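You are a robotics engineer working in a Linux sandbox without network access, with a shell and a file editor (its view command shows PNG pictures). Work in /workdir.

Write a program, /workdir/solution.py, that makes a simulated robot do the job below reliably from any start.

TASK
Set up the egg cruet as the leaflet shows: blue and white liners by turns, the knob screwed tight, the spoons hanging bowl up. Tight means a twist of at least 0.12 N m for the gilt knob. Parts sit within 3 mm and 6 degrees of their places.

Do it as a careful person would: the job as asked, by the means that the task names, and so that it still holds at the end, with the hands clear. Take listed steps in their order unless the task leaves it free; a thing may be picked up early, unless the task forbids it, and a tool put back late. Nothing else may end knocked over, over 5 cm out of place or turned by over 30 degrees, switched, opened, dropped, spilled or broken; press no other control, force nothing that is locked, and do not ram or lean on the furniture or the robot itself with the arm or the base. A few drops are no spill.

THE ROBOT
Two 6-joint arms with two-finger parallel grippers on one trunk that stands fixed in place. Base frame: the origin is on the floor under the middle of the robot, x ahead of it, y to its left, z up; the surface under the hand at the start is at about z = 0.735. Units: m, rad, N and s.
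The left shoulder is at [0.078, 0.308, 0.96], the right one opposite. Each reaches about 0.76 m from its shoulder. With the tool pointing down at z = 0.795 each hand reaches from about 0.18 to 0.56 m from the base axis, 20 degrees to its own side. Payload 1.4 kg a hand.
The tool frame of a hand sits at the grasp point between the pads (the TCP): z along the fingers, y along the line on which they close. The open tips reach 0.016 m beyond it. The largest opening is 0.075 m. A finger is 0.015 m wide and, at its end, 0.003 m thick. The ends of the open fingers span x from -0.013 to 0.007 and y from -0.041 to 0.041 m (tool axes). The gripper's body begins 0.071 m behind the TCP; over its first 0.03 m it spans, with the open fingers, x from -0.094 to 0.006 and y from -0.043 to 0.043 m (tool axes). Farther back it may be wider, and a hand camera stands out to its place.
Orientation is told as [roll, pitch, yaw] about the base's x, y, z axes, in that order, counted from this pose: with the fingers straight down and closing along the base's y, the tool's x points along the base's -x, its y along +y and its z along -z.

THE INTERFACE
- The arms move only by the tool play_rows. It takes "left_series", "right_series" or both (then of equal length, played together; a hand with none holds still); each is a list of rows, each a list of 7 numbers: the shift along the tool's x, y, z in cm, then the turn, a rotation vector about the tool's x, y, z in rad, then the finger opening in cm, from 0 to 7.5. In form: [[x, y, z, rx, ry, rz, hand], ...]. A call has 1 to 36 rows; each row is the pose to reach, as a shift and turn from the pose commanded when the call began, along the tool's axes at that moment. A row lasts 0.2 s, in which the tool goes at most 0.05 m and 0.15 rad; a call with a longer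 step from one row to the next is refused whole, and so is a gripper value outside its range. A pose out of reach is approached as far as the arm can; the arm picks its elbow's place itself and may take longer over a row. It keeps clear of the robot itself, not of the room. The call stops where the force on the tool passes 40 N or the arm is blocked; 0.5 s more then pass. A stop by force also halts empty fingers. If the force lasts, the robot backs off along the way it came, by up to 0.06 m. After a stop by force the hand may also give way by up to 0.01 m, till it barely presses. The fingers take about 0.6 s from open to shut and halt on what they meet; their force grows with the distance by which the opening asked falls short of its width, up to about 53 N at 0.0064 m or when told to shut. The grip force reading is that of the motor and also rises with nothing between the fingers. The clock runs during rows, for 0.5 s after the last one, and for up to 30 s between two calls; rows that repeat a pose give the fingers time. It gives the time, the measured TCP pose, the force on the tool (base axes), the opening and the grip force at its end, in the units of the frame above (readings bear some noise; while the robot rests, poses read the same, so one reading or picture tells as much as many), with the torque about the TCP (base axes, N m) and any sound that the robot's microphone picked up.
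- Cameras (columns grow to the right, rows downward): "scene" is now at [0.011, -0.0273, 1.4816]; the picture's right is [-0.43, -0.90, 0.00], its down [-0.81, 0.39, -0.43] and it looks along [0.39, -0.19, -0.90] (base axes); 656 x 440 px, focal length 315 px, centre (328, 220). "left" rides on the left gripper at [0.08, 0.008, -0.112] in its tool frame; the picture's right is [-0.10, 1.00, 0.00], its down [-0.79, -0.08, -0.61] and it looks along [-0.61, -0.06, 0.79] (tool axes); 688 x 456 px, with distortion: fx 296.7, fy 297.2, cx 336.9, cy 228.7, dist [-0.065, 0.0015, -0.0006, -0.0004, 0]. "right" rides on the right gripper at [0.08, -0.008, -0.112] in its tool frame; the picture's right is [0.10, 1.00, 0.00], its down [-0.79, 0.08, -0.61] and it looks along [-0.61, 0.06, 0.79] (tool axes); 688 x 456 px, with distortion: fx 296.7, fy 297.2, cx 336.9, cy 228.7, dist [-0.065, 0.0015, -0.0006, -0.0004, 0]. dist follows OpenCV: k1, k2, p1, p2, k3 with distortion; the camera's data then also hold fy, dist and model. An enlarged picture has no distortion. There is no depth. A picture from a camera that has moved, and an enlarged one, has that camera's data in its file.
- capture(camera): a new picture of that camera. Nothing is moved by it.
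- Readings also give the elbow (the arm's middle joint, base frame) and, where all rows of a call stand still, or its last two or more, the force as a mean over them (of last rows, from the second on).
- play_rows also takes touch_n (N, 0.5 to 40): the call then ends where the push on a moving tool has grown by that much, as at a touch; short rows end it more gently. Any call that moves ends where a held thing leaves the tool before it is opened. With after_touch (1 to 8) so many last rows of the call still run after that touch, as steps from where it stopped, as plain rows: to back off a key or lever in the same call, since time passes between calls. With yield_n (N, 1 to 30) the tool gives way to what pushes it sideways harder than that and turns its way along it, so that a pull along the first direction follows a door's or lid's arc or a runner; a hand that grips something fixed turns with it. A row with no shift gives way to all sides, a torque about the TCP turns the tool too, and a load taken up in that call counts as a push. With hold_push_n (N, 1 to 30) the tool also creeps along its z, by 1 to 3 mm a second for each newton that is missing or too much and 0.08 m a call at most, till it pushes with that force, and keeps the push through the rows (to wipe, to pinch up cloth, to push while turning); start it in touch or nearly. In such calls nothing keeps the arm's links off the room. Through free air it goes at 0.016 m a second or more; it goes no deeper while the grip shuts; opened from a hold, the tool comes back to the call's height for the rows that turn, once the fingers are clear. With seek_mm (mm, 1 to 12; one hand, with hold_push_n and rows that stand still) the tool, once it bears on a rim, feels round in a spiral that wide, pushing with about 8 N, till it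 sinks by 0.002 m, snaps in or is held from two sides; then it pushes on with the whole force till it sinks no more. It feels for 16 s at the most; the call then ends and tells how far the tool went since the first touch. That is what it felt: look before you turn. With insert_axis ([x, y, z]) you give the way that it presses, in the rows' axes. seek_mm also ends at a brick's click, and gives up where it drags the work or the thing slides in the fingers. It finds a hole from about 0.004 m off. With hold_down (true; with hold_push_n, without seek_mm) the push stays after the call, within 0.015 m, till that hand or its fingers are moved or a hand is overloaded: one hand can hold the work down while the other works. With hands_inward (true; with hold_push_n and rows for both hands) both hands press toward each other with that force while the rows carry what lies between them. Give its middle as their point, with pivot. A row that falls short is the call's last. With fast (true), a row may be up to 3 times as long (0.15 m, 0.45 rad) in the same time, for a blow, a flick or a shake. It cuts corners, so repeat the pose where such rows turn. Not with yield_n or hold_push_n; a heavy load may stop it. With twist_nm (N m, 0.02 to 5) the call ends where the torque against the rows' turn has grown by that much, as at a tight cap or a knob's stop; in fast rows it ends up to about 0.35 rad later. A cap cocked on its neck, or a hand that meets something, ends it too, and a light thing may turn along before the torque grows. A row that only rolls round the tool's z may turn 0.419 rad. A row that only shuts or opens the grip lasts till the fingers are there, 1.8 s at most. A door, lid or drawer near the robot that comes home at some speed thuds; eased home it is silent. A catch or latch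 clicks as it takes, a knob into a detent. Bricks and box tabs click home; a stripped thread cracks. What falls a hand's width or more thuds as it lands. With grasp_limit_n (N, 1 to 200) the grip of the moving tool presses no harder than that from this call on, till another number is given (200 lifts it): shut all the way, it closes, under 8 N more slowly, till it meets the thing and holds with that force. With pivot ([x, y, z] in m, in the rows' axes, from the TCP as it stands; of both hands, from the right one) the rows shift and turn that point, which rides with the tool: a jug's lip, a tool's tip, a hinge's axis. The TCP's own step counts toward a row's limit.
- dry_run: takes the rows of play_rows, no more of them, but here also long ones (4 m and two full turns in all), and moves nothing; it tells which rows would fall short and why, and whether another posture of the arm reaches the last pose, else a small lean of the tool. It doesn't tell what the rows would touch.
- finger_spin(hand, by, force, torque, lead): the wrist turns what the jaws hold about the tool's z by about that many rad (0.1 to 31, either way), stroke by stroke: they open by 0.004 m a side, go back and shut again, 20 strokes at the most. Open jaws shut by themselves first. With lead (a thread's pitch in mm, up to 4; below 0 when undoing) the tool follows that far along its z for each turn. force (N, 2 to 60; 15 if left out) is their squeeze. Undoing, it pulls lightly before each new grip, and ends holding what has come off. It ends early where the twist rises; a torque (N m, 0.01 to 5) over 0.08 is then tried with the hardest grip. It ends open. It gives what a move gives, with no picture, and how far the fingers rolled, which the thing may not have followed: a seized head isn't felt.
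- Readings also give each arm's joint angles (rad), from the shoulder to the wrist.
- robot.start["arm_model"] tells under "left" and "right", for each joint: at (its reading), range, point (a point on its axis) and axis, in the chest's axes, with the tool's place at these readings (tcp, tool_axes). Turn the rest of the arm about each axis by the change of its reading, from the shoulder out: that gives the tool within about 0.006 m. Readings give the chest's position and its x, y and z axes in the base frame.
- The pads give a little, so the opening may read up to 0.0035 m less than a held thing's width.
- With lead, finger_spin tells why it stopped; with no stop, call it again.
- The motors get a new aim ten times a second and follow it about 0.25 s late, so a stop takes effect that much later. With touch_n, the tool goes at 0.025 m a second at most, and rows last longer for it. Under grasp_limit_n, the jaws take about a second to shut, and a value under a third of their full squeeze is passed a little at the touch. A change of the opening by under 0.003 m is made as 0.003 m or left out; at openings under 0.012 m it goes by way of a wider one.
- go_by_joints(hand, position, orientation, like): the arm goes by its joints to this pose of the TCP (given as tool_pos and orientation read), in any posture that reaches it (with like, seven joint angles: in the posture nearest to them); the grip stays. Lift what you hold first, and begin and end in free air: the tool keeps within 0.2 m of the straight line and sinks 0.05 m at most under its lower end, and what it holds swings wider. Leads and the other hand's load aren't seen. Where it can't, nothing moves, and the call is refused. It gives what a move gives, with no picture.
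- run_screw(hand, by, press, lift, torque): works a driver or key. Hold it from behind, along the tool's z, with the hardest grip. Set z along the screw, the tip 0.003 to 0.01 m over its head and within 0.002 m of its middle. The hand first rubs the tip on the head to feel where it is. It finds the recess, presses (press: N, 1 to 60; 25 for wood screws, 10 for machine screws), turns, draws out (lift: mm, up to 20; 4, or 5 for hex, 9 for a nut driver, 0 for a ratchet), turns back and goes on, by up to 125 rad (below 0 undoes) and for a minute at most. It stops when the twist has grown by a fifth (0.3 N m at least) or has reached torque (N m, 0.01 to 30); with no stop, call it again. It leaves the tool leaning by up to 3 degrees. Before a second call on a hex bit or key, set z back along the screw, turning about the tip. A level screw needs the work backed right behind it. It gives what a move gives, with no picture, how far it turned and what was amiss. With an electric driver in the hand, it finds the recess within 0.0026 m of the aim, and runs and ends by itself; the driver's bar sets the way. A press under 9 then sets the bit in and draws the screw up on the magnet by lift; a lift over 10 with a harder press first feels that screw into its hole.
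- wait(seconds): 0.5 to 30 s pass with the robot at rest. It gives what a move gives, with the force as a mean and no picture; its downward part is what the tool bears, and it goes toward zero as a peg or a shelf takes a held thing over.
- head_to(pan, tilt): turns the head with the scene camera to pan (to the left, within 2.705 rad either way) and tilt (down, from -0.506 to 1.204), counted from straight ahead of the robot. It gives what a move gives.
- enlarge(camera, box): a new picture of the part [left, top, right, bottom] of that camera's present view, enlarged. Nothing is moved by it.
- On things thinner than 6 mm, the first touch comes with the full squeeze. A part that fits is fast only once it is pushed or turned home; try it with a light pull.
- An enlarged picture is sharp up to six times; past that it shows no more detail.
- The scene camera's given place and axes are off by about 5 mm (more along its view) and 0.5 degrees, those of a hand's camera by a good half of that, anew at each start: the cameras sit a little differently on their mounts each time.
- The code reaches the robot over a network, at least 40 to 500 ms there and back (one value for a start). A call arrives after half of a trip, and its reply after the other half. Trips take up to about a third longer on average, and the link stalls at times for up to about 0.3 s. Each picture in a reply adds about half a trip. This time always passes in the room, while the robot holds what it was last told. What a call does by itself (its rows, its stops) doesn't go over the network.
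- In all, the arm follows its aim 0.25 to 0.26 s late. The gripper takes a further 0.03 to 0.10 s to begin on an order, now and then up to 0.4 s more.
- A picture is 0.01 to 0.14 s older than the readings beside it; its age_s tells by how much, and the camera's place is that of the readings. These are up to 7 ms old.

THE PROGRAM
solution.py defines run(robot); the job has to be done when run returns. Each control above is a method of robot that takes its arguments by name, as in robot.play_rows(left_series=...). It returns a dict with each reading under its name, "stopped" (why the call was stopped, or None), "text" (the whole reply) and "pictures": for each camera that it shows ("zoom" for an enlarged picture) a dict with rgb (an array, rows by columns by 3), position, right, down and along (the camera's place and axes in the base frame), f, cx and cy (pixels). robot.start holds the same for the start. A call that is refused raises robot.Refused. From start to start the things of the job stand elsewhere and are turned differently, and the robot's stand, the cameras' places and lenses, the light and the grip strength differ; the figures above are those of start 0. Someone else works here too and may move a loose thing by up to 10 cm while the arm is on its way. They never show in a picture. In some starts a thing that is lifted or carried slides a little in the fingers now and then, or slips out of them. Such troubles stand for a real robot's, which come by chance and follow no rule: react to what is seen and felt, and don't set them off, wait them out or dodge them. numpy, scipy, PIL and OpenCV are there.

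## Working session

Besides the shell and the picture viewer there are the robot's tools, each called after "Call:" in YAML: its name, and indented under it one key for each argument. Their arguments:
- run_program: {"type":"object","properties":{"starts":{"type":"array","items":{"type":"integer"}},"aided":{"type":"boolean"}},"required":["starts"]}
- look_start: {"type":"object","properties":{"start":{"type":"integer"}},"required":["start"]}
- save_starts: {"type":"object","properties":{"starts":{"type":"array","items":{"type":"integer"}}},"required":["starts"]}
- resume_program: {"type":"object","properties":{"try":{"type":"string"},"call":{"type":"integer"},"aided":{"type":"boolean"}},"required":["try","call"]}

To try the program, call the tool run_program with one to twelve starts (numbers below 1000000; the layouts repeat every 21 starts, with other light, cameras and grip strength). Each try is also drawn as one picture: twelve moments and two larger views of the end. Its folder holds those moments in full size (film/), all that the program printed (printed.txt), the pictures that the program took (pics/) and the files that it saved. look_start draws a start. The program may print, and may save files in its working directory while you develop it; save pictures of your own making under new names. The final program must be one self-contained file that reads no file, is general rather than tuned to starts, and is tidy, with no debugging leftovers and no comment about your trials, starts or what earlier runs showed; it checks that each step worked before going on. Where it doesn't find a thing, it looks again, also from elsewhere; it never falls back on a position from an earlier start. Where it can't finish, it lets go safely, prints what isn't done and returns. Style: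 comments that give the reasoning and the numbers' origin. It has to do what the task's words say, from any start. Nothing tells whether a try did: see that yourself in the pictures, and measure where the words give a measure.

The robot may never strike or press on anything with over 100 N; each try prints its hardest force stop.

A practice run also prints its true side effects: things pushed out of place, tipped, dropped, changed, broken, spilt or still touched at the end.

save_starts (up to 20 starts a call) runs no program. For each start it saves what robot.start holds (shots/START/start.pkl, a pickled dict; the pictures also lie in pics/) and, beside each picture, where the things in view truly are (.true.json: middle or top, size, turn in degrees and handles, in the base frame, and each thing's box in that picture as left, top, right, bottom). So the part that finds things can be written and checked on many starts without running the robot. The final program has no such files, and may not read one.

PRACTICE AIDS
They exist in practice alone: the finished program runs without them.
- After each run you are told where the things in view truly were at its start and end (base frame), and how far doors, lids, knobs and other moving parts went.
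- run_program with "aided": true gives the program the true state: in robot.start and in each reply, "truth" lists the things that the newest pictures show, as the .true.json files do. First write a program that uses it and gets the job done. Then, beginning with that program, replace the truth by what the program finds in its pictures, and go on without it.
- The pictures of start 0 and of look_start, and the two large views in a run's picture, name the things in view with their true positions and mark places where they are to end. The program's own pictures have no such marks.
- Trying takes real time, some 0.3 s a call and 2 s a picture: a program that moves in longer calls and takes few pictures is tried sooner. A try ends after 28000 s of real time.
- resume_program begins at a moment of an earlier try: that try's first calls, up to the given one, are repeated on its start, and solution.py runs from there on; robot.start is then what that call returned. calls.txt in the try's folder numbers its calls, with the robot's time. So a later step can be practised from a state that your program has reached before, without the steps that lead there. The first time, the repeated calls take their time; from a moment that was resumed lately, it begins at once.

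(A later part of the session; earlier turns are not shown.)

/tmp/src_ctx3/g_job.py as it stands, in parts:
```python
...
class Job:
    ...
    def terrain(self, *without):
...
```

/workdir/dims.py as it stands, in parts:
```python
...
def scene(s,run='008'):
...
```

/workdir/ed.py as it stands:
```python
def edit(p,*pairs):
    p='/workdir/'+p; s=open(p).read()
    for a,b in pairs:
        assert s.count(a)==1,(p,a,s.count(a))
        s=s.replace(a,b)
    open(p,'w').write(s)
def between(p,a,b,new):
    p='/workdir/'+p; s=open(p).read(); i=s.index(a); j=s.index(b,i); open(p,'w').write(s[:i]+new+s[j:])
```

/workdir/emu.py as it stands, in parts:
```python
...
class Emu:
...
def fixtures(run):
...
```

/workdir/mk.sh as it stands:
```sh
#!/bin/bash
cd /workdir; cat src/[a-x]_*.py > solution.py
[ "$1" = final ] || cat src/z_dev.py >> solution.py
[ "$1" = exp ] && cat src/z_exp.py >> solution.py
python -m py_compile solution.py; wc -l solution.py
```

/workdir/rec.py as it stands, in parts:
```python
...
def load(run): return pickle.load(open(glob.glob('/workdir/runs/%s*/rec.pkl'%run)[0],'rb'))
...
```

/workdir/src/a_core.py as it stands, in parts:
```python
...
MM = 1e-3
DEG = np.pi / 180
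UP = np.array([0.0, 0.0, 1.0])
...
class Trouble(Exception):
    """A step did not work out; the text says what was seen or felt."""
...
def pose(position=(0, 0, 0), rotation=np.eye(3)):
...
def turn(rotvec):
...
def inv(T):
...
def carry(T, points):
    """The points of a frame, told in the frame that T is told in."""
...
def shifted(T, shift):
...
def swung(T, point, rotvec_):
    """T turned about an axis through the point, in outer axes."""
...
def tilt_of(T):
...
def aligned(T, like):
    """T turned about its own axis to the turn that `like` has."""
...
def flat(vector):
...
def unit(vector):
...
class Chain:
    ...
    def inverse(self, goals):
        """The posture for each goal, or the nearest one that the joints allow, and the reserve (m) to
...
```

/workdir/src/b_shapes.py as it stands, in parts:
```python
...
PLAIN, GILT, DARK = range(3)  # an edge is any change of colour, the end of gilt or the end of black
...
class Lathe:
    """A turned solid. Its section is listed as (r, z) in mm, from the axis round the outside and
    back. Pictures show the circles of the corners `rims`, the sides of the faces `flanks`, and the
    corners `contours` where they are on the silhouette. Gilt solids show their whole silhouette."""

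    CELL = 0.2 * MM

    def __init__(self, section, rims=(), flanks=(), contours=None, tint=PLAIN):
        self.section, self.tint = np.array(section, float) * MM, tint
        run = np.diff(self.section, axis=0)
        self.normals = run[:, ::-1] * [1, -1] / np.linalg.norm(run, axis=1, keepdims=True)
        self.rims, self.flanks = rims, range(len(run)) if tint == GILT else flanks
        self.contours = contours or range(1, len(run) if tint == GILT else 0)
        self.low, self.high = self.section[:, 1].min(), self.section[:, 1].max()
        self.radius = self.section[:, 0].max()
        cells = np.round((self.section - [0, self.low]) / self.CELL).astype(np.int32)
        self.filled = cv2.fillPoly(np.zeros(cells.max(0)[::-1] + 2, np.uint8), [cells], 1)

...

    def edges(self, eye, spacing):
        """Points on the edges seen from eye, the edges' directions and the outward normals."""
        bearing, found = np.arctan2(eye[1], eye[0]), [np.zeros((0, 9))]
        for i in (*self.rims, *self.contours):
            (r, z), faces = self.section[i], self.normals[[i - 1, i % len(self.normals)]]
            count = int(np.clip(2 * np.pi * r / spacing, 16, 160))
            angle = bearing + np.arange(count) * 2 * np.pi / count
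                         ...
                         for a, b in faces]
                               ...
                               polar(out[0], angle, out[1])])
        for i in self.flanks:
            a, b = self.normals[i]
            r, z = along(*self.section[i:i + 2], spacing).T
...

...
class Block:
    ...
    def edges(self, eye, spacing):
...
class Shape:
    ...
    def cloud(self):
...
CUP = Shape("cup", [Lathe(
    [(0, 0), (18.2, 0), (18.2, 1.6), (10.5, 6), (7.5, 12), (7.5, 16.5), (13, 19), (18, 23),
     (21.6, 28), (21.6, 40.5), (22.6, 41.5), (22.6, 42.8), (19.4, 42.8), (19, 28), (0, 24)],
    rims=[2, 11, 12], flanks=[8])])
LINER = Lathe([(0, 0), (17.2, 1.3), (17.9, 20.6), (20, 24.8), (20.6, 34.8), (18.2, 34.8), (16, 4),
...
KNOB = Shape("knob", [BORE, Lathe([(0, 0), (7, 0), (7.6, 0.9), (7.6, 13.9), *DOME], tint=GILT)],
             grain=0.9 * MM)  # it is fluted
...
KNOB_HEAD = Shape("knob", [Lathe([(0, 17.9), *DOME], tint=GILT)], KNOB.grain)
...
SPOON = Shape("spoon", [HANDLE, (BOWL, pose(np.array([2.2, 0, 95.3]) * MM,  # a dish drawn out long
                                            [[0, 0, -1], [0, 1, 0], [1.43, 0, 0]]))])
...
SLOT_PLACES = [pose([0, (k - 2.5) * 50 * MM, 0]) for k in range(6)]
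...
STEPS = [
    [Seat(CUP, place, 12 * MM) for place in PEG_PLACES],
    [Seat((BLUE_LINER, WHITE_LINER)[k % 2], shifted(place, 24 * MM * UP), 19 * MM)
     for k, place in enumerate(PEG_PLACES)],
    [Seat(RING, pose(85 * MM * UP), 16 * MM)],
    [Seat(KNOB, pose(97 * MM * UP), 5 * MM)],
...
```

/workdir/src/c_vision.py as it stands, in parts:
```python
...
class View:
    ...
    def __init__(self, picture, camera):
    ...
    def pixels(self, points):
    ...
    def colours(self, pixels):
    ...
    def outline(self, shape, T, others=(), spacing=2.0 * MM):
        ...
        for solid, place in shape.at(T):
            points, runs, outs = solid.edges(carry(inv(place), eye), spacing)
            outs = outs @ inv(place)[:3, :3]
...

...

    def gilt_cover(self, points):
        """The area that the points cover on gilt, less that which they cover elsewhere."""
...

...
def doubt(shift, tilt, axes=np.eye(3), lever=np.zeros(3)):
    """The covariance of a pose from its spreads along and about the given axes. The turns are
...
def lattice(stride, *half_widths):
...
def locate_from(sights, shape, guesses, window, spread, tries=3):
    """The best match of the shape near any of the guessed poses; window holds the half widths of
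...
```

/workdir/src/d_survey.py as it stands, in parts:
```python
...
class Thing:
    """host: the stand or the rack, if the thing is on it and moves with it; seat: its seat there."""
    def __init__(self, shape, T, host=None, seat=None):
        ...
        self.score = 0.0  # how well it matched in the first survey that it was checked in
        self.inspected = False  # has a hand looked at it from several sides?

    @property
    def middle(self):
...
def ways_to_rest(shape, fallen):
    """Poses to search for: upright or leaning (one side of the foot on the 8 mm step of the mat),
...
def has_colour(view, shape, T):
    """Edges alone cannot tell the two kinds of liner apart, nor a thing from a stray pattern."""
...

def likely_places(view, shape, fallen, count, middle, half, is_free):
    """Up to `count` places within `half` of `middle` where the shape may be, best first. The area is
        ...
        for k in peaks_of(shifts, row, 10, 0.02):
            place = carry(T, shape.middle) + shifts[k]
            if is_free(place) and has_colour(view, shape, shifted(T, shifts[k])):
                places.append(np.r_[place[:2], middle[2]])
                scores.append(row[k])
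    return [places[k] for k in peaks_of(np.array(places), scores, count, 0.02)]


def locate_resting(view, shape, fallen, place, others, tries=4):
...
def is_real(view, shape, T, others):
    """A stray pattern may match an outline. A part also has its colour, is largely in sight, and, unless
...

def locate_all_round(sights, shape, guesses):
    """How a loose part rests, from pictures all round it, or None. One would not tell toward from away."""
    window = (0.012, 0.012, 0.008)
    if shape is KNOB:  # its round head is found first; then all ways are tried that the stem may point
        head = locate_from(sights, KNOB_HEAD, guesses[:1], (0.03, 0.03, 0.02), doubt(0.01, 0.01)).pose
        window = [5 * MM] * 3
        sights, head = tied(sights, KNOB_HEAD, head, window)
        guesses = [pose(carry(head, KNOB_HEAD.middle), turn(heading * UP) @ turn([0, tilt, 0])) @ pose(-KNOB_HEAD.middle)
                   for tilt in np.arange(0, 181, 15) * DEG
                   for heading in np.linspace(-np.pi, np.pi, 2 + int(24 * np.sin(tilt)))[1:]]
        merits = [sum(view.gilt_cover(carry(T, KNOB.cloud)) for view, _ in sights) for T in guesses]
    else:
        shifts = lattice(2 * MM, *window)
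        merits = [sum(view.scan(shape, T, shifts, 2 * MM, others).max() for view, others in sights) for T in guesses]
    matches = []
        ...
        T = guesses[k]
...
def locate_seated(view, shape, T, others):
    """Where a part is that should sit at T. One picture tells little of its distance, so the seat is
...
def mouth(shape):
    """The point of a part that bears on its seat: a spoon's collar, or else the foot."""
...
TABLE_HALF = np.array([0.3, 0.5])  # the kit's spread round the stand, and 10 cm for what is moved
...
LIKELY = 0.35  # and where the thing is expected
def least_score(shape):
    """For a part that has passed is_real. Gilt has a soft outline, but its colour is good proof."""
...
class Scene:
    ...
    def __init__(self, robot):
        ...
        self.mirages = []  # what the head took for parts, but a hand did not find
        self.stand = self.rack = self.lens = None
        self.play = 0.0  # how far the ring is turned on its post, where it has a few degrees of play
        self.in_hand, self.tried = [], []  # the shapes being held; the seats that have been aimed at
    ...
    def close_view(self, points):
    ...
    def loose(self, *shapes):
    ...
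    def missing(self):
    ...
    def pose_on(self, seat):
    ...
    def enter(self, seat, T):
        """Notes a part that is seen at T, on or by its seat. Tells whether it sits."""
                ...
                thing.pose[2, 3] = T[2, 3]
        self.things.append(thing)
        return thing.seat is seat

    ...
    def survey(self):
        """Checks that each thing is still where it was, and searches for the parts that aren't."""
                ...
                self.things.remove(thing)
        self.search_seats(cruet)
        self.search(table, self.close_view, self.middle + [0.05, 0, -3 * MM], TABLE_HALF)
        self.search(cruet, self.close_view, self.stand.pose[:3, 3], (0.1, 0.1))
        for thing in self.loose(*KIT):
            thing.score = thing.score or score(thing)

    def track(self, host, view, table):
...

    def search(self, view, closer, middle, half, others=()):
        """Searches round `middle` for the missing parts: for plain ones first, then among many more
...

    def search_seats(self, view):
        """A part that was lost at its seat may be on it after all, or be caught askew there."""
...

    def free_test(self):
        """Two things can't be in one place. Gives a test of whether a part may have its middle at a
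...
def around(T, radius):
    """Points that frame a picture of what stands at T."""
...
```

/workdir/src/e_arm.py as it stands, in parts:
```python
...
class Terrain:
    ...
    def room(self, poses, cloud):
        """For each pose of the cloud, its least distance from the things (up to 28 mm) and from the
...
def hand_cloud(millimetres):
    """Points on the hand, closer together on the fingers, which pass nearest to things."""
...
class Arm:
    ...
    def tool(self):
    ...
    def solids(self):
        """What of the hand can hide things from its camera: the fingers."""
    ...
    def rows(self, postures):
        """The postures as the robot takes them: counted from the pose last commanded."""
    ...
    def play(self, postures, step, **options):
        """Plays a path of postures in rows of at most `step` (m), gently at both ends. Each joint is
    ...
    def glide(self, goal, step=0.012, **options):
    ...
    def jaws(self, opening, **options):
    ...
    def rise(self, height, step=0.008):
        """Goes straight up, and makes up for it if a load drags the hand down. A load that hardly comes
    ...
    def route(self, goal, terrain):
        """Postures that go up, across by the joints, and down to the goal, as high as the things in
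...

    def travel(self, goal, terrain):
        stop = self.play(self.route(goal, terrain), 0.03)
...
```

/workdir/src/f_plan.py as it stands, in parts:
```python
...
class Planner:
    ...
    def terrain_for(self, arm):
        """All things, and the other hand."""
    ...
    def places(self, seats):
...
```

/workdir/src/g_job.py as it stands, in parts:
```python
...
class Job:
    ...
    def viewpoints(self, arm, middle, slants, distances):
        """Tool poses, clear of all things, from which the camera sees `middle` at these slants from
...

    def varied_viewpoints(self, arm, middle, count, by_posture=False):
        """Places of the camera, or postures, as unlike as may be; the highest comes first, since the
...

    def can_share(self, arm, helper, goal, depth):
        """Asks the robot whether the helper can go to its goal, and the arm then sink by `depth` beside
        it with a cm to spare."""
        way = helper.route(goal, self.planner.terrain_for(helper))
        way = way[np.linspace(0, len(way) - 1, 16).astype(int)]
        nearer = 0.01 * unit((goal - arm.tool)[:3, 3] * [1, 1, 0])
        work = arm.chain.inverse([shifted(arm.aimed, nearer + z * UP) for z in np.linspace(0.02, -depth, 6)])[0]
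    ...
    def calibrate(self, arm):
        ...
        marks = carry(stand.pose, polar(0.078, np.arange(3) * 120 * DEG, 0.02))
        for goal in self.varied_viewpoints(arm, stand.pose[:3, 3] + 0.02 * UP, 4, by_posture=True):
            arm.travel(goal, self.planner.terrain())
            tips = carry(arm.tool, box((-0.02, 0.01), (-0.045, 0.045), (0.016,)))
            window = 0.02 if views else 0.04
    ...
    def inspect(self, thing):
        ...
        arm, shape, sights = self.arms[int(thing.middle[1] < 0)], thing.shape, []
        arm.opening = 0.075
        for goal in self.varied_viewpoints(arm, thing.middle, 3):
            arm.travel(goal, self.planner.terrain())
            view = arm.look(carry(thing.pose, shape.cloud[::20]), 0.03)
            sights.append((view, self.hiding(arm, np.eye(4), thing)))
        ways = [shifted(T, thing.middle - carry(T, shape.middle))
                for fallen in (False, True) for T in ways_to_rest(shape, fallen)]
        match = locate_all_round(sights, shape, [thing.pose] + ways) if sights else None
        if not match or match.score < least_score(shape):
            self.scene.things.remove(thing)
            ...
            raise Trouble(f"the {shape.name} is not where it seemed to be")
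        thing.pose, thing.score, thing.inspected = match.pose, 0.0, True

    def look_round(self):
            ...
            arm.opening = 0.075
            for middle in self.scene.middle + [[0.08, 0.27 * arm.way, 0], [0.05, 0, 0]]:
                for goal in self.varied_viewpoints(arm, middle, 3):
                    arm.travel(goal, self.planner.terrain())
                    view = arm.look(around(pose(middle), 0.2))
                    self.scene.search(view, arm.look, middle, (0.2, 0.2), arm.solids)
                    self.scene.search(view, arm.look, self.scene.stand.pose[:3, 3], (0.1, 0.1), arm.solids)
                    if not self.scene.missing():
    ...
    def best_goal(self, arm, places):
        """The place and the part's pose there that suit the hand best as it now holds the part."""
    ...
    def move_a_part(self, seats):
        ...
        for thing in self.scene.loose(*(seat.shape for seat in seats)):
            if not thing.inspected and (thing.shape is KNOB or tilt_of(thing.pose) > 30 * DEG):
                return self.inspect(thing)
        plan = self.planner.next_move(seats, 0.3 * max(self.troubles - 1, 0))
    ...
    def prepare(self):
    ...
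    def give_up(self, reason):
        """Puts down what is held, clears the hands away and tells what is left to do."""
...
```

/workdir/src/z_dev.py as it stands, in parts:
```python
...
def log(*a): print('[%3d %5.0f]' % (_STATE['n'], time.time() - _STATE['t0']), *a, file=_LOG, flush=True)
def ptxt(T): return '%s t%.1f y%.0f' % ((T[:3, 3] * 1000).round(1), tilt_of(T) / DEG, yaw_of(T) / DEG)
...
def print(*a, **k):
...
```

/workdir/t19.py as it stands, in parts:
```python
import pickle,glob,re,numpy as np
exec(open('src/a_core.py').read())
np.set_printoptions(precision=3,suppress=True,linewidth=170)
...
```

View /workdir/pics/r.png

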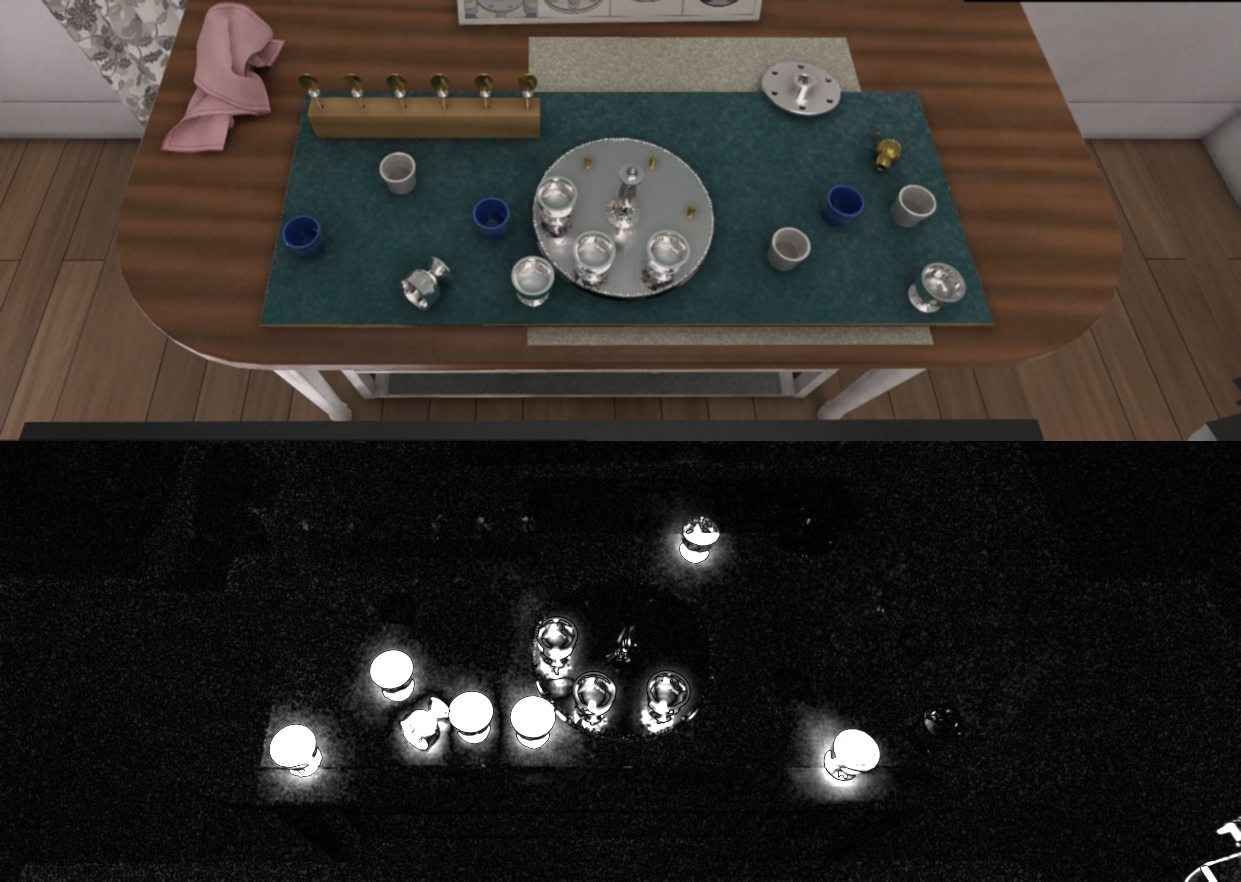

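```bash
cd /workdir && export OMP_NUM_THREADS=1 OPENBLAS_NUM_THREADS=1 && cp -r src /tmp/src_ctx10 && python - <<'E'
from ed import *
edit('src/a_core.py',
('''    corners `contours` where they are on the silhouette. Gilt solids show their whole silhouette."""
''','''    corners `contours` where they are on the silhouette. Gilt solids show their whole silhouette. The
    faces `undersides` mirror the table, and so have sides to be seen only while the solid lies."""
'''),
('''    def __init__(self, section, rims=(), flanks=(), contours=None, tint=PLAIN):
        self.section, self.tint = np.array(section, float) * MM, tint
''','''    def __init__(self, section, rims=(), flanks=(), contours=None, undersides=(), tint=PLAIN):
        self.section, self.undersides, self.tint = np.array(section, float) * MM, undersides, tint
'''),
('''    def edges(self, eye, spacing):
        """Points on the edges''','''    def edges(self, eye, spacing, lying):
        """Points on the edges'''),
('        for i in self.flanks:\n','        for i in (*self.flanks, *self.undersides * lying):\n'),
('''    def edges(self, eye, spacing):
        found = [np.r_''','''    def edges(self, eye, spacing, lying):
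        found = [np.r_'''))
edit('src/b_shapes.py',('rims=[2, 11, 12], flanks=[8])','rims=[2, 11, 12], flanks=[8], undersides=[2, 3, 4, 6, 7])'))
edit('src/c_vision.py',
('solid.edges(carry(inv(place), eye), spacing)','solid.edges(carry(inv(place), eye), spacing, tilt_of(T) > 40 * DEG)'),
('''    def gilt_cover(self, points):''','''    def change_since(self, earlier, points):
        """The share of the points that look different in an earlier picture from the same place. Grain
        alone makes a difference of 0.025 at the most."""
        now, then = (view.colours(view.pixels(points)[None])[0, :, :3] for view in (self, earlier))
        return np.mean(np.abs(now - then).max(1) > 0.04 * ((now + then).mean(1) + 40))

    def gilt_cover(self, points):'''))
edit('src/d_survey.py',
('''        self.inspected = False  # has a hand looked at it from several sides?
''','''        self.doubtful = self.inspected = False  # must a hand look at it from several sides, or has it?
'''),
('middle, half, is_free):','middle, half, may_be):'),
('''            place = carry(T, shape.middle) + shifts[k]
            if is_free(place) and has_colour(view, shape, shifted(T, shifts[k])):
                places.append(np.r_[place[:2], middle[2]])
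''','''            if may_be(shifted(T, shifts[k])):
                places.append(np.r_[(carry(T, shape.middle) + shifts[k])[:2], middle[2]])
'''),
('''def locate_all_round(sights, shape, guesses):
    """How a loose part rests, from pictures all round it, or None. One would not tell toward from away."""
    window = (0.012, 0.012, 0.008)
''','''def every_way(shape, T, tilts):
    """The shape turned about its middle, from T into all directions with these tilts, as far apart as they."""
    step = tilts[1] - tilts[0]
    return [pose(carry(T, shape.middle), turn(heading * UP) @ turn([0, tilt * DEG, 0])) @ pose(-shape.middle)
            for tilt in tilts for heading in np.linspace(-np.pi, np.pi, 2 + int(360 / step * np.sin(tilt * DEG)))[1:]]


def locate_all_round(sights, shape, T):
    """How a loose part near T rests, from pictures all round it, or None. One would not tell toward from
    away."""
    window = (0.014, 0.014, 0.012)
'''),
('''        head = locate_from(sights, KNOB_HEAD, guesses[:1], (0.03, 0.03, 0.02), doubt(0.01, 0.01)).pose
''','''        head = locate_from(sights, KNOB_HEAD, [T], (0.03, 0.03, 0.02), doubt(0.01, 0.01)).pose
'''),
('''        guesses = [pose(carry(head, KNOB_HEAD.middle), turn(heading * UP) @ turn([0, tilt, 0])) @ pose(-KNOB_HEAD.middle)
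                   for tilt in np.arange(0, 181, 15) * DEG
                   for heading in np.linspace(-np.pi, np.pi, 2 + int(24 * np.sin(tilt)))[1:]]
''','''        guesses = every_way(KNOB_HEAD, head, range(0, 181, 15))
'''),
('''        shifts = lattice(2 * MM, *window)
''','''        guesses = [T] + every_way(shape, T, range(66, 115, 6) if shape is SPOON else range(0, 181, 12))
        shifts = lattice(2 * MM, *window)
'''),
('''        self.stand = self.rack = self.lens = None
''','''        self.stand = self.rack = self.lens = self.first_table = None
'''),
('''        self.search_seats(cruet)
        self.search(table, self.close_view, self.middle + [0.05, 0, -3 * MM], TABLE_HALF)
        self.search(cruet, self.close_view, self.stand.pose[:3, 3], (0.1, 0.1))
''','''        self.search_seats(cruet)
        self.search_rack()
        self.search(table, self.close_view, self.middle + [0.05, 0, -3 * MM], TABLE_HALF, self.first_table or table)
        self.search(cruet, self.close_view, self.stand.pose[:3, 3], (0.1, 0.1))
        self.first_table = self.first_table or table
'''),
('''    def free_test(self):''','''    def search_rack(self):
        """A spoon that was lost may have dropped back into the rack."""
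        for T in self.rack.pose @ np.array(SLOT_PLACES):
            if SPOON in self.missing() and self.free_test()(carry(T, mouth(SPOON))):
                view = self.close_view(around(shifted(T, 0.05 * UP), 0.07))
                match = locate_seated(view, SPOON, T, solids(self.things))
                if match.score > LIKELY:
                    self.things.append(Thing(SPOON, aligned(T, match.pose), self.rack))

    def free_test(self):'''),
('''        self.things.append(thing)
        return thing.seat is seat''','''        thing.doubtful = tilt_of(T) > 20 * DEG
        self.things.append(thing)
        return thing.seat is seat'''))
between('src/d_survey.py','    def search(self','    def search_seats','''    def search(self, view, closer, middle, half, earlier=None, others=()):
        """Searches the table or the plate round `middle` for the missing parts: for plain ones first, then
        among many more places for faint, half hidden or fallen ones. A part can have fallen only where the
        view differs from an `earlier` one. `closer` takes a closer look at each likely place. The best
        matches that don't overlap are kept."""
        on_plate, close_views = middle[2] > self.middle[2] + 5 * MM, []

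        def may_be(T):
            point = carry(T, shape.middle)
            return (is_free(point) and on_plate == (flat(point - self.stand.pose[:3, 3]) < 0.118)
                    and not (fallen and earlier and view.change_since(earlier, carry(T, shape.cloud[::9])) < 0.3)
                    and has_colour(view, shape, T))

        for falls, spare, margin in (([False], 3, 0.2), ([False, True], 14, 0.0)):
            found, hiding, is_free = [], solids(self.things) + list(others), self.free_test()
            for (shape, count), fallen in product(self.missing().items(), falls):
                for place in likely_places(view, shape, fallen, count + spare, middle, half, may_be):
                    rough = locate_resting(view, shape, fallen, place, hiding, tries=2)
                    if rough.score < 0.3 or not is_free(carry(rough.pose, shape.middle)):
                        continue
                    near = [v for at, v in close_views if flat(at - place) < 0.02]
                    if not near:
                        near = [closer(around(pose(place), 0.07))]
                        close_views.append((place, near[0]))
                    match = locate_resting(near[0], shape, fallen, place, hiding)
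                    least = LIKELY if fallen and earlier else least_score(shape) + margin
                    if match.score > least and is_real(near[0], shape, match.pose, hiding):
                        found.append((match.score, Thing(shape, match.pose)))
            for _, thing in sorted(found, key=lambda pair: -pair[0]):
                if thing.shape in self.missing() and self.free_test()(thing.middle):
                    thing.doubtful = thing.shape is KNOB or on_plate or bool(self.first_table and not margin)
                    self.things.append(thing)

''')
edit('src/e_arm.py',
('''    def travel(self, goal, terrain):''','''    def sketch(self, goal, terrain):
        """A few postures along the route, as many as a dry run takes."""
        way = self.route(goal, terrain)
        return way[np.linspace(0, len(way) - 1, 16).astype(int)]

    def can_travel(self, goal, terrain):
        """Only the robot knows where the arm would meet its body."""
        with suppress(Trouble):
            reply = self.robot.dry_run(**{self.side + "_series": self.rows(self.sketch(goal, terrain))})
            return "fall short" not in reply["text"]
        return False

    def travel(self, goal, terrain):'''))
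between('src/g_job.py','    def varied_viewpoints','    def can_share','''    def tour(self, arm, middle, count, by_posture=False):
        """Takes the hand to places of the camera, or to postures, as unlike as may be, and yields at each.
        The highest comes first, since the hand's place may still be unsure."""
        arm.opening, terrain = 0.075, self.planner.terrain_for(arm)
        poses = self.viewpoints(arm, middle, (35, 45, 55), (0.27, 0.31, 0.35))
        traits = unit((poses @ arm.mount)[:, :3, 3] - middle)
        if by_posture:
            traits = arm.chain.inverse(poses)[0] * [1, 1, 1, 1, 1, 0.4]
        merits = 100 + poses[:, 2, 3]
        while count and merits.any():
            best = np.argmax(merits)
            apart = np.linalg.norm(traits - traits[best], axis=1)
            if arm.can_travel(poses[best], terrain):
                arm.travel(poses[best], terrain)
                count, merits = count - 1, np.minimum(merits, apart)
                yield
            else:
                merits *= apart > 0.2

''')
edit('src/g_job.py',
('''        way = helper.route(goal, self.planner.terrain_for(helper))
        way = way[np.linspace(0, len(way) - 1, 16).astype(int)]
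''','''        way = helper.sketch(goal, self.planner.terrain_for(helper))
'''),
('''        for goal in self.varied_viewpoints(arm, stand.pose[:3, 3] + 0.02 * UP, 4, by_posture=True):
            arm.travel(goal, self.planner.terrain())
''','''        for _ in self.tour(arm, stand.pose[:3, 3] + 0.02 * UP, 4, by_posture=True):
'''),
('''        arm.opening = 0.075
        for goal in self.varied_viewpoints(arm, thing.middle, 3):
            arm.travel(goal, self.planner.terrain())
''','''        for _ in self.tour(arm, thing.middle, 3):
'''),
('''        ways = [shifted(T, thing.middle - carry(T, shape.middle))
                for fallen in (False, True) for T in ways_to_rest(shape, fallen)]
        match = locate_all_round(sights, shape, [thing.pose] + ways) if sights else None
        if not match or match.score < least_score(shape):''','''        match = locate_all_round(sights, shape, thing.pose) if sights else None
        if not match or match.score < LIKELY:'''),
('thing.pose, thing.score, thing.inspected = match.pose, 0.0, True','thing.pose, thing.score, thing.doubtful, thing.inspected = match.pose, 0.0, False, True'),
('''            arm.opening = 0.075
            for middle in''','''            for middle in'''),
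('''                for goal in self.varied_viewpoints(arm, middle, 3):
                    arm.travel(goal, self.planner.terrain())
''','''                for _ in self.tour(arm, middle, 3):
'''),
('(0.2, 0.2), arm.solids)','(0.2, 0.2), others=arm.solids)'),
('(0.1, 0.1), arm.solids)','(0.1, 0.1), others=arm.solids)'),
('''            if not thing.inspected and (thing.shape is KNOB or tilt_of(thing.pose) > 30 * DEG):
''','''            if thing.doubtful:
'''))
E
cat > t48.py <<'E'
from emu import *
import resource
run = '029_start11'; sc = fixtures(run); sc.robot = Emu(run, 45, 8); t0=time.time(); sc.survey(); print(time.time()-t0, sc.missing(), resource.getrusage(0).ru_maxrss/1e3)
for seat in [s for s in STEPS[0] if flat(sc.pose_on(s)[:3,3]-[0.352,-0.056,0])<0.02 or flat(sc.pose_on(s)[:3,3]-[0.419,-0.017,0])<0.02 or flat(sc.pose_on(s)[:3,3]-[0.352,-0.134,0])<0.02]: sc.enter(seat, sc.pose_on(seat))
sc.robot = Emu(run, 323, 244); t0=time.time(); sc.survey(); print(time.time()-t0, sc.missing())
for t in sc.loose(CUP): print(ptxt(t.pose), t.doubtful, t.score)
E
python t48.py
```

```text
32.918233156204224 Counter() 485.036
21.798187017440796 Counter()Traceback (most recent call last):
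  File "<stdin>", line 2, in <module>
  File "/workdir/ed.py", line 4, in edit
    assert s.count(a)==1,(p,a,s.count(a))
           ^^^^^^^^^^^^^
AssertionError: ('/workdir/src/a_core.py', '    corners `contours` where they are on the silhouette. Gilt solids show their whole silhouette."""\n', 0)
Traceback (most recent call last):
  File "/workdir/t48.py", line 6, in <module>
    for t in sc.loose(CUP): print(ptxt(t.pose), t.doubtful, t.score)
                                                ^^^^^^^^^^
AttributeError: 'Thing' object has no attribute 'doubtful'
```

```bash
cd /workdir && grep -n "^class Lathe" src/*.py; d=$(ls -td /tmp/bash_jobs.*/* | sed -n 2p); ls -la $d; diff -rq src /tmp/src_ctx10
```

```text
src/b_shapes.py:14:class Lathe:
total 520
drwxr-xr-x  8 agent agent   4096 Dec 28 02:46 .
drwxr-xr-x 22 root  root    4096 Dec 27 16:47 ..
drwxr-xr-x  2 agent agent   4096 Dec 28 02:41 __pycache__
-rw-r--r--  1 agent agent   8514 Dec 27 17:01 ba.pkl
-rw-r--r--  1 agent agent   3406 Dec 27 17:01 ba.py
-rw-r--r--  1 agent agent   1800 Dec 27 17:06 ba2.py
-rw-r--r--  1 agent agent   2076 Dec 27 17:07 ba3.py
-rw-r--r--  1 agent agent   2657 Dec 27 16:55 base.py
-rw-r--r--  1 agent agent   1309 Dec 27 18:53 brief.py
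-rw-r--r--  1 agent agent   1049 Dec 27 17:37 dev.py
-rw-r--r--  1 agent agent   2983 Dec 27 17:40 dims.py
-rw-r--r--  1 agent agent    304 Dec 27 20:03 ed.py
-rw-r--r--  1 agent agent   3780 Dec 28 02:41 emu.py
-rw-r--r--  1 agent agent   4530 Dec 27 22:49 fake.py
-rw-r--r--  1 agent agent   2234 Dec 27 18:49 feas.py
-rw-r--r--  1 agent agent   1359 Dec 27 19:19 fr.py
-rw-r--r--  1 agent agent   1387 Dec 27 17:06 gm.py
-rw-r--r--  1 agent agent    486 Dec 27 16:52 grid.py
-rw-r--r--  1 agent agent    403 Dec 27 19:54 ids.py
-rw-r--r--  1 agent agent   2087 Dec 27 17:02 kcal.py
-rw-r--r--  1 agent agent   2702 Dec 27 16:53 kin.py
-rw-r--r--  1 agent agent    524 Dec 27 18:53 kmap.py
-rw-r--r--  1 agent agent  68245 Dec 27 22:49 lag.pkl
-rwxr-xr-x  1 agent agent    212 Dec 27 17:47 mk.sh
-rw-r--r--  1 agent agent    442 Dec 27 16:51 mont.py
drwxr-xr-x  2 agent agent   4096 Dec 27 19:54 pics
-rw-r--r--  1 agent agent   2114 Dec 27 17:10 prof.py
-rw-r--r--  1 agent agent      5 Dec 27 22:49 rec.pkl
-rw-r--r--  1 agent agent   1560 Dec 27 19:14 rec.py
drwxr-xr-x 78 agent agent   4096 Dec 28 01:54 runs
-rwxr-xr-x  1 agent agent    374 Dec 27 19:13 seg.sh
-rw-r--r--  1 agent agent    791 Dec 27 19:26 sh.py
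drwxr-xr-x 22 agent agent   4096 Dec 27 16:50 shots
-rw-r--r--  1 agent agent      5 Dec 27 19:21 shots.pkl
-rw-r--r--  1 agent agent 118775 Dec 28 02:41 solution.py
drwxr-xr-x  2 agent agent   4096 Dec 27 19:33 src
drwxr-xr-x  3 agent agent   4096 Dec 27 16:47 start0
-rw-r--r--  1 agent agent    349 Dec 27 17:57 t1.py
-rw-r--r--  1 agent agent   1439 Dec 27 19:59 t10.py
-rw-r--r--  1 agent agent    848 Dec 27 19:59 t11.py
-rw-r--r--  1 agent agent   1750 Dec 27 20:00 t12.py
-rw-r--r--  1 agent agent   1340 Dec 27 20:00 t13.py
-rw-r--r--  1 agent agent   1216 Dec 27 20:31 t14.py
-rw-r--r--  1 agent agent   1417 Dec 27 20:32 t15.py
-rw-r--r--  1 agent agent   1370 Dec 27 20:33 t16.py
-rw-r--r--  1 agent agent    983 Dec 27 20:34 t17.py
-rw-r--r--  1 agent agent    620 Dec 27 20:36 t18.py
-rw-r--r--  1 agent agent   1434 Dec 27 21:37 t19.py
-rw-r--r--  1 agent agent   1909 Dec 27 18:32 t2.py
-rw-r--r--  1 agent agent   1683 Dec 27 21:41 t20.py
-rw-r--r--  1 agent agent    500 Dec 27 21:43 t21.py
-rw-r--r--  1 agent agent   1241 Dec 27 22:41 t22.py
-rw-r--r--  1 agent agent    434 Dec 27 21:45 t23.py
-rw-r--r--  1 agent agent    537 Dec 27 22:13 t24.py
-rw-r--r--  1 agent agent   2060 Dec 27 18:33 t3.py
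-rw-r--r--  1 agent agent   1587 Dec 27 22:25 t30.py
-rw-r--r--  1 agent agent   2009 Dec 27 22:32 t31.py
-rw-r--r--  1 agent agent   2465 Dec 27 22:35 t32.py
-rw-r--r--  1 agent agent   2284 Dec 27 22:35 t33.py
-rw-r--r--  1 agent agent   1349 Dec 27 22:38 t34.py
-rw-r--r--  1 agent agent   1526 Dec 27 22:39 t35.py
-rw-r--r--  1 agent agent    577 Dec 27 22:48 t36.py
-rw-r--r--  1 agent agent   2212 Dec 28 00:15 t37.py
-rw-r--r--  1 agent agent   1121 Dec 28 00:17 t38.py
-rw-r--r--  1 agent agent    548 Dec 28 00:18 t39.py
-rw-r--r--  1 agent agent    639 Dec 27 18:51 t4.py
-rw-r--r--  1 agent agent    487 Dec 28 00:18 t40.py
-rw-r--r--  1 agent agent    357 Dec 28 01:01 t41.py
-rw-r--r--  1 agent agent    520 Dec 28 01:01 t42.py
-rw-r--r--  1 agent agent    851 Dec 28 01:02 t43.py
-rw-r--r--  1 agent agent   1173 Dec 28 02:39 t44.py
-rw-r--r--  1 agent agent   1194 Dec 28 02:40 t45.py
-rw-r--r--  1 agent agent   1985 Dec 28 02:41 t46.py
-rw-r--r--  1 agent agent    899 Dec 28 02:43 t47.py
-rw-r--r--  1 agent agent    587 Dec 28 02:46 t48.py
-rw-r--r--  1 agent agent   2481 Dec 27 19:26 t5.py
-rw-r--r--  1 agent agent    667 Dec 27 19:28 t6.py
-rw-r--r--  1 agent agent   1832 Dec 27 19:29 t7.py
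-rw-r--r--  1 agent agent   2477 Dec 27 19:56 t8.py
-rw-r--r--  1 agent agent   3147 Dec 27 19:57 t9.py
-rw-r--r--  1 agent agent    495 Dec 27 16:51 tab.py
-rw-r--r--  1 agent agent   2427 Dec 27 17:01 vis.py
-rw-r--r--  1 agent agent   2898 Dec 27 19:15 z_exp_screw.py
```

```bash
cd /workdir && export OMP_NUM_THREADS=1 OPENBLAS_NUM_THREADS=1 && cat > /tmp/e1.py <<'E'
from ed import *
edit('src/b_shapes.py',
('''    corners `contours` where they are on the silhouette. Gilt solids show their whole silhouette."""
''','''    corners `contours` where they are on the silhouette. Gilt solids show their whole silhouette. The
    faces `undersides` mirror the table, and so have sides to be seen only while the solid lies."""
'''),
('''    def __init__(self, section, rims=(), flanks=(), contours=None, tint=PLAIN):
        self.section, self.tint = np.array(section, float) * MM, tint
''','''    def __init__(self, section, rims=(), flanks=(), contours=None, undersides=(), tint=PLAIN):
        self.section, self.undersides, self.tint = np.array(section, float) * MM, undersides, tint
'''),
('''    def edges(self, eye, spacing):
        """Points on the edges''','''    def edges(self, eye, spacing, lying):
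        """Points on the edges'''),
('        for i in self.flanks:\n','        for i in (*self.flanks, *self.undersides * lying):\n'),
('''    def edges(self, eye, spacing):
        found = [np.r_''','''    def edges(self, eye, spacing, lying):
        found = [np.r_'''),
('rims=[2, 11, 12], flanks=[8])','rims=[2, 11, 12], flanks=[8], undersides=[2, 3, 4, 6, 7])'))
edit('src/c_vision.py',
('solid.edges(carry(inv(place), eye), spacing)','solid.edges(carry(inv(place), eye), spacing, tilt_of(T) > 40 * DEG)'),
('''    def gilt_cover(self, points):''','''    def change_since(self, earlier, points):
        """The share of the points that look different in an earlier picture from the same place. Grain
        alone makes a difference of 0.025 at the most."""
        now, then = (view.colours(view.pixels(points)[None])[0, :, :3] for view in (self, earlier))
        return np.mean(np.abs(now - then).max(1) > 0.04 * ((now + then).mean(1) + 40))

    def gilt_cover(self, points):'''))
edit('src/d_survey.py',
('''        self.inspected = False  # has a hand looked at it from several sides?
''','''        self.doubtful = self.inspected = False  # must a hand look at it from several sides, or has it?
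'''),
('middle, half, is_free):','middle, half, may_be):'),
('''            place = carry(T, shape.middle) + shifts[k]
            if is_free(place) and has_colour(view, shape, shifted(T, shifts[k])):
                places.append(np.r_[place[:2], middle[2]])
''','''            if may_be(shifted(T, shifts[k])):
                places.append(np.r_[(carry(T, shape.middle) + shifts[k])[:2], middle[2]])
'''),
('''def locate_all_round(sights, shape, guesses):
    """How a loose part rests, from pictures all round it, or None. One would not tell toward from away."""
    window = (0.012, 0.012, 0.008)
''','''def every_way(shape, T, tilts):
    """The shape turned about its middle, from T into all directions with these tilts, as far apart as they."""
    step = tilts[1] - tilts[0]
    return [pose(carry(T, shape.middle), turn(heading * UP) @ turn([0, tilt * DEG, 0])) @ pose(-shape.middle)
            for tilt in tilts for heading in np.linspace(-np.pi, np.pi, 2 + int(360 / step * np.sin(tilt * DEG)))[1:]]


def locate_all_round(sights, shape, T):
    """How a loose part near T rests, from pictures all round it, or None. One would not tell toward from
    away."""
    window = (0.014, 0.014, 0.012)
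'''),
('KNOB_HEAD, guesses[:1], (0.03','KNOB_HEAD, [T], (0.03'),
('''        guesses = [pose(carry(head, KNOB_HEAD.middle), turn(heading * UP) @ turn([0, tilt, 0])) @ pose(-KNOB_HEAD.middle)
                   for tilt in np.arange(0, 181, 15) * DEG
                   for heading in np.linspace(-np.pi, np.pi, 2 + int(24 * np.sin(tilt)))[1:]]
''','''        guesses = every_way(KNOB_HEAD, head, range(0, 181, 15))
'''),
('''        shifts = lattice(2 * MM, *window)
''','''        guesses = [T] + every_way(shape, T, range(66, 115, 6) if shape is SPOON else range(0, 181, 12))
        shifts = lattice(2 * MM, *window)
'''),
('self.stand = self.rack = self.lens = None','self.stand = self.rack = self.lens = self.first_table = None'),
('''        self.search_seats(cruet)
        self.search(table, self.close_view, self.middle + [0.05, 0, -3 * MM], TABLE_HALF)
        self.search(cruet, self.close_view, self.stand.pose[:3, 3], (0.1, 0.1))
''','''        self.search_seats(cruet)
        self.search_rack()
        self.search(table, self.close_view, self.middle + [0.05, 0, -3 * MM], TABLE_HALF, self.first_table or table)
        self.search(cruet, self.close_view, self.stand.pose[:3, 3], (0.1, 0.1))
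        self.first_table = self.first_table or table
'''),
('''    def free_test(self):''','''    def search_rack(self):
        """A spoon that was lost may have dropped back into the rack."""
        for T in self.rack.pose @ np.array(SLOT_PLACES):
            if SPOON in self.missing() and self.free_test()(carry(T, mouth(SPOON))):
                view = self.close_view(around(shifted(T, 0.05 * UP), 0.07))
                match = locate_seated(view, SPOON, T, solids(self.things))
                if match.score > LIKELY:
                    self.things.append(Thing(SPOON, aligned(T, match.pose), self.rack))

    def free_test(self):'''),
('''        self.things.append(thing)
        return thing.seat is seat''','''        thing.doubtful = tilt_of(T) > 20 * DEG
        self.things.append(thing)
        return thing.seat is seat'''))
between('src/d_survey.py','    def search(self','    def search_seats','''    def search(self, view, closer, middle, half, earlier=None, others=()):
        """Searches the table or the plate round `middle` for the missing parts: for plain ones first, then
        among many more places for faint, half hidden or fallen ones. A part can have fallen only where the
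        view differs from an `earlier` one. `closer` takes a closer look at each likely place. The best
        matches that don't overlap are kept."""
        on_plate = middle[2] > self.middle[2] + 5 * MM

        def may_be(T):
            point = carry(T, shape.middle)
            return (is_free(point) and on_plate == (flat(point - self.stand.pose[:3, 3]) < 0.118)
                    and not (fallen and earlier and view.change_since(earlier, carry(T, shape.cloud[::9])) < 0.3)
                    and has_colour(view, shape, T))

        for falls, spare, margin in (([False], 3, 0.2), ([False, True], 14, 0.0)):
            leads, found, hiding, is_free = [], [], solids(self.things) + list(others), self.free_test()
            for (shape, count), fallen in product(self.missing().items(), falls):
                for place in likely_places(view, shape, fallen, count + spare, middle, half, may_be):
                    rough = locate_resting(view, shape, fallen, place, hiding, tries=2)
                    if rough.score > 0.3 and is_free(carry(rough.pose, shape.middle)):
                        leads.append((place, shape, fallen))
            while leads:
                centre = leads[0][0]
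                near = closer(around(pose(centre), 0.07))
                for place, shape, fallen in [lead for lead in leads if flat(lead[0] - centre) <= 0.02]:
                    match = locate_resting(near, shape, fallen, place, hiding)
                    least = LIKELY if fallen and earlier else least_score(shape) + margin
                    if match.score > least and is_real(near, shape, match.pose, hiding):
                        found.append((match.score, Thing(shape, match.pose)))
                leads = [lead for lead in leads if flat(lead[0] - centre) > 0.02]
            for _, thing in sorted(found, key=lambda pair: -pair[0]):
                if thing.shape in self.missing() and self.free_test()(thing.middle):
                    thing.doubtful = thing.shape is KNOB or on_plate or bool(self.first_table and not margin)
                    self.things.append(thing)

''')
edit('src/e_arm.py',
('''    def travel(self, goal, terrain):''','''    def sketch(self, goal, terrain):
        """A few postures along the route, as many as a dry run takes."""
        way = self.route(goal, terrain)
        return way[np.linspace(0, len(way) - 1, 16).astype(int)]

    def can_travel(self, goal, terrain):
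        """Only the robot knows where the arm would meet its body."""
        with suppress(Trouble):
            reply = self.robot.dry_run(**{self.side + "_series": self.rows(self.sketch(goal, terrain))})
            return "fall short" not in reply["text"]
        return False

    def travel(self, goal, terrain):'''))
between('src/g_job.py','    def varied_viewpoints','    def can_share','''    def tour(self, arm, middle, count, by_posture=False):
        """Takes the hand to places of the camera, or to postures, as unlike as may be, and yields at each.
        The highest comes first, since the hand's place may still be unsure."""
        arm.opening, terrain = 0.075, self.planner.terrain_for(arm)
        poses = self.viewpoints(arm, middle, (35, 45, 55), (0.27, 0.31, 0.35))
        traits = unit((poses @ arm.mount)[:, :3, 3] - middle)
        if by_posture:
            traits = arm.chain.inverse(poses)[0] * [1, 1, 1, 1, 1, 0.4]
        merits = 100 + poses[:, 2, 3]
        while count and merits.any():
            best = np.argmax(merits)
            apart = np.linalg.norm(traits - traits[best], axis=1)
            if arm.can_travel(poses[best], terrain):
                arm.travel(poses[best], terrain)
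                count, merits = count - 1, np.minimum(merits, apart)
                yield
            else:
                merits *= apart > 0.2

''')
edit('src/g_job.py',
('''        way = helper.route(goal, self.planner.terrain_for(helper))
        way = way[np.linspace(0, len(way) - 1, 16).astype(int)]
''','''        way = helper.sketch(goal, self.planner.terrain_for(helper))
'''),
('''        for goal in self.varied_viewpoints(arm, stand.pose[:3, 3] + 0.02 * UP, 4, by_posture=True):
            arm.travel(goal, self.planner.terrain())
''','''        for _ in self.tour(arm, stand.pose[:3, 3] + 0.02 * UP, 4, by_posture=True):
'''),
('''        arm.opening = 0.075
        for goal in self.varied_viewpoints(arm, thing.middle, 3):
            arm.travel(goal, self.planner.terrain())
''','''        for _ in self.tour(arm, thing.middle, 3):
'''),
('''        ways = [shifted(T, thing.middle - carry(T, shape.middle))
                for fallen in (False, True) for T in ways_to_rest(shape, fallen)]
        match = locate_all_round(sights, shape, [thing.pose] + ways) if sights else None
        if not match or match.score < least_score(shape):''','''        match = locate_all_round(sights, shape, thing.pose) if sights else None
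        if not match or match.score < LIKELY:'''),
('thing.pose, thing.score, thing.inspected = match.pose, 0.0, True','thing.pose, thing.score, thing.doubtful, thing.inspected = match.pose, 0.0, False, True'),
('''            arm.opening = 0.075
            for middle in''','''            for middle in'''),
('''                for goal in self.varied_viewpoints(arm, middle, 3):
                    arm.travel(goal, self.planner.terrain())
''','''                for _ in self.tour(arm, middle, 3):
'''),
('(0.2, 0.2), arm.solids)','(0.2, 0.2), others=arm.solids)'),
('(0.1, 0.1), arm.solids)','(0.1, 0.1), others=arm.solids)'),
('''            if not thing.inspected and (thing.shape is KNOB or tilt_of(thing.pose) > 30 * DEG):
''','''            if thing.doubtful:
'''))
E
PYTHONPATH=. python /tmp/e1.py && python t48.py
```

```text
Traceback (most recent call last):
  File "/tmp/e1.py", line 29, in <module>
    edit('src/d_survey.py',
    ~~~~^^^^^^^^^^^^^^^^^^^
  File "/workdir/ed.py", line 4, in edit
    assert s.count(a)==1,(p,a,s.count(a))
           ^^^^^^^^^^^^^
AssertionError: ('/workdir/src/d_survey.py', 'middle, half, is_free):', 2)
```

```bash
cd /workdir && export OMP_NUM_THREADS=1 OPENBLAS_NUM_THREADS=1 && cp /tmp/src_ctx10/* src/ && sed -i "s/^('middle, half, is_free):','middle, half, may_be):'),/('count, middle, half, is_free):','count, middle, half, may_be):'),/" /tmp/e1.py && PYTHONPATH=. python /tmp/e1.py && python t48.py
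```

```text
36.26592040061951 Counter() 369.832
37.86913871765137 Counter()
[ 323.2 -427.1  742.7] tilt 0.1 yaw 0.0 False 0.7435791202374248
[329.2   8.7 743.2] tilt 0.2 yaw 0.0 False 0.8249098433824328
[347.1 107.1 762.2] tilt 83.4 yaw 135.1 True 0.47329888387423136
```

```bash
cd /workdir && export OMP_NUM_THREADS=1 OPENBLAS_NUM_THREADS=1 && cat > src/z_exp.py <<'E'
def experiment(robot, drops={('cup', 1): 'tilt', ('cup', 3): 'way', ('cup', 5): 'way', ('liner', 1): 'tilt', ('liner', 3): 'way'}, steps=(0, 1)):
    rng = np.random.default_rng(int(abs(robot.start['left_tool_pos'][0] * 1e4 + robot.start['right_tool_pos'][1] * 1e4)))
    job, seat, drops = Job(robot), Job.seat, dict(drops)
    def dropping(self, arm, places):
        kind = arm.load.shape.name.split()[-1]
        mode = drops.pop((kind, sum(1 for t in self.scene.things if t.seat and t.shape.name.endswith(kind))), None)
        if not mode: return seat(self, arm, places)
        place, goal = self.best_goal(arm, places)
        if mode == 'tilt':
            arm.rise(0.02)
            for a in rng.permutation([-50, 50]):
                T = swung(arm.aimed, arm.tool[:3, 3], a * DEG * arm.tool[:3, 1])
                if arm.chain.inverse(T)[1][0] > 0 and self.planner.terrain().room(T[None], hand_cloud(50))[0] > 0.005: arm.glide(T); break
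        elif mode == 'way':
            self.scene.tried.append(place.seat)
            way = arm.route(shifted(goal, (place.entry + 0.018) * UP) @ inv(arm.load.pose), self.planner.terrain())
            arm.play(way[:int(rng.uniform(0.2, 1) * len(way))], 0.03)
        log('NOTE DROP', kind, mode, ptxt(arm.tool @ arm.load.pose), 'stand', ptxt(self.scene.stand.pose))
        arm.load = None; arm.jaws(arm.width + 0.006); arm.jaws(0)
        raise Trouble('dropped')
    Job.seat = dropping
    try:
        job.prepare()
        for k in steps: (job.screw_on if k == 3 else job.fill)(STEPS[k])
        print('experiment done')
    except (Trouble, robot.Refused) as t: job.give_up(t)
E
./mk.sh exp && timeout 500 python fake.py 3 2>&1 | tail -5; cat brief.py
```

```text
2247 solution.py
 s: log('TAKE look left cost 0 x turn 0 pitch 0'))
                                                                                                                                                                                                                       ~~~~~~^^^^^^^^^
KeyError: 'known'

3 811
import sys,glob,re
# one line per part from the run logs
for d in sorted(glob.glob('/workdir/runs/%s*'%sys.argv[1])):
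    print('==',d.split('/')[-1]); cur=''
    for l in open(d+'/log.txt'):
        m=re.match(r'\[ *(\d+) +(\d+)\] +(.*)',l)
        if not m:
            if 'Error' in l or 'Trouble:' in l: print(cur); cur=''; print('  ',l.strip()[:200])
            continue
        n,t,x=m.groups()
        if x.startswith('TAKE'):
            if cur: print(cur)
            w=re.match(r'TAKE (.*) (left|right) cost (\S+) .* turn (\S+) pitch (\S+)',x); cur='%s %s %s c%s p%s%s%s'%(n,w[1],w[2][0],w[3],w[5],' t'+w[4] if w[1]=='spoon' else '',' RELAY' if 'RELAY' in x else '')
        elif x.startswith('#') and cur and '-s' in sys.argv: cur+=' '+re.match(r'#\d+ \D*(\S+)',x)[1][1:]
        elif x.startswith('LEFT'): cur+=' L'+x.split()[1]
        elif x.startswith('ENTER'): cur+=' '+re.sub(' +',' ',re.search('(ok|OFF).*',x)[0])
        elif x.startswith('TEXT'): cur+=' !'+('t' if 'as much as was asked' in x and 'ound' not in x else x[5:150])
        elif x.startswith('SURVEY') and not re.match(r'SURVEY missing \{\} new *$',x): print(cur); cur=''; print('  ',n,x[:200])
        elif x.startswith('NOTE'): cur+=' |'+x[5:160]
        elif x.startswith('END'): print(cur); print('  END',n,'calls',t,'s')
```

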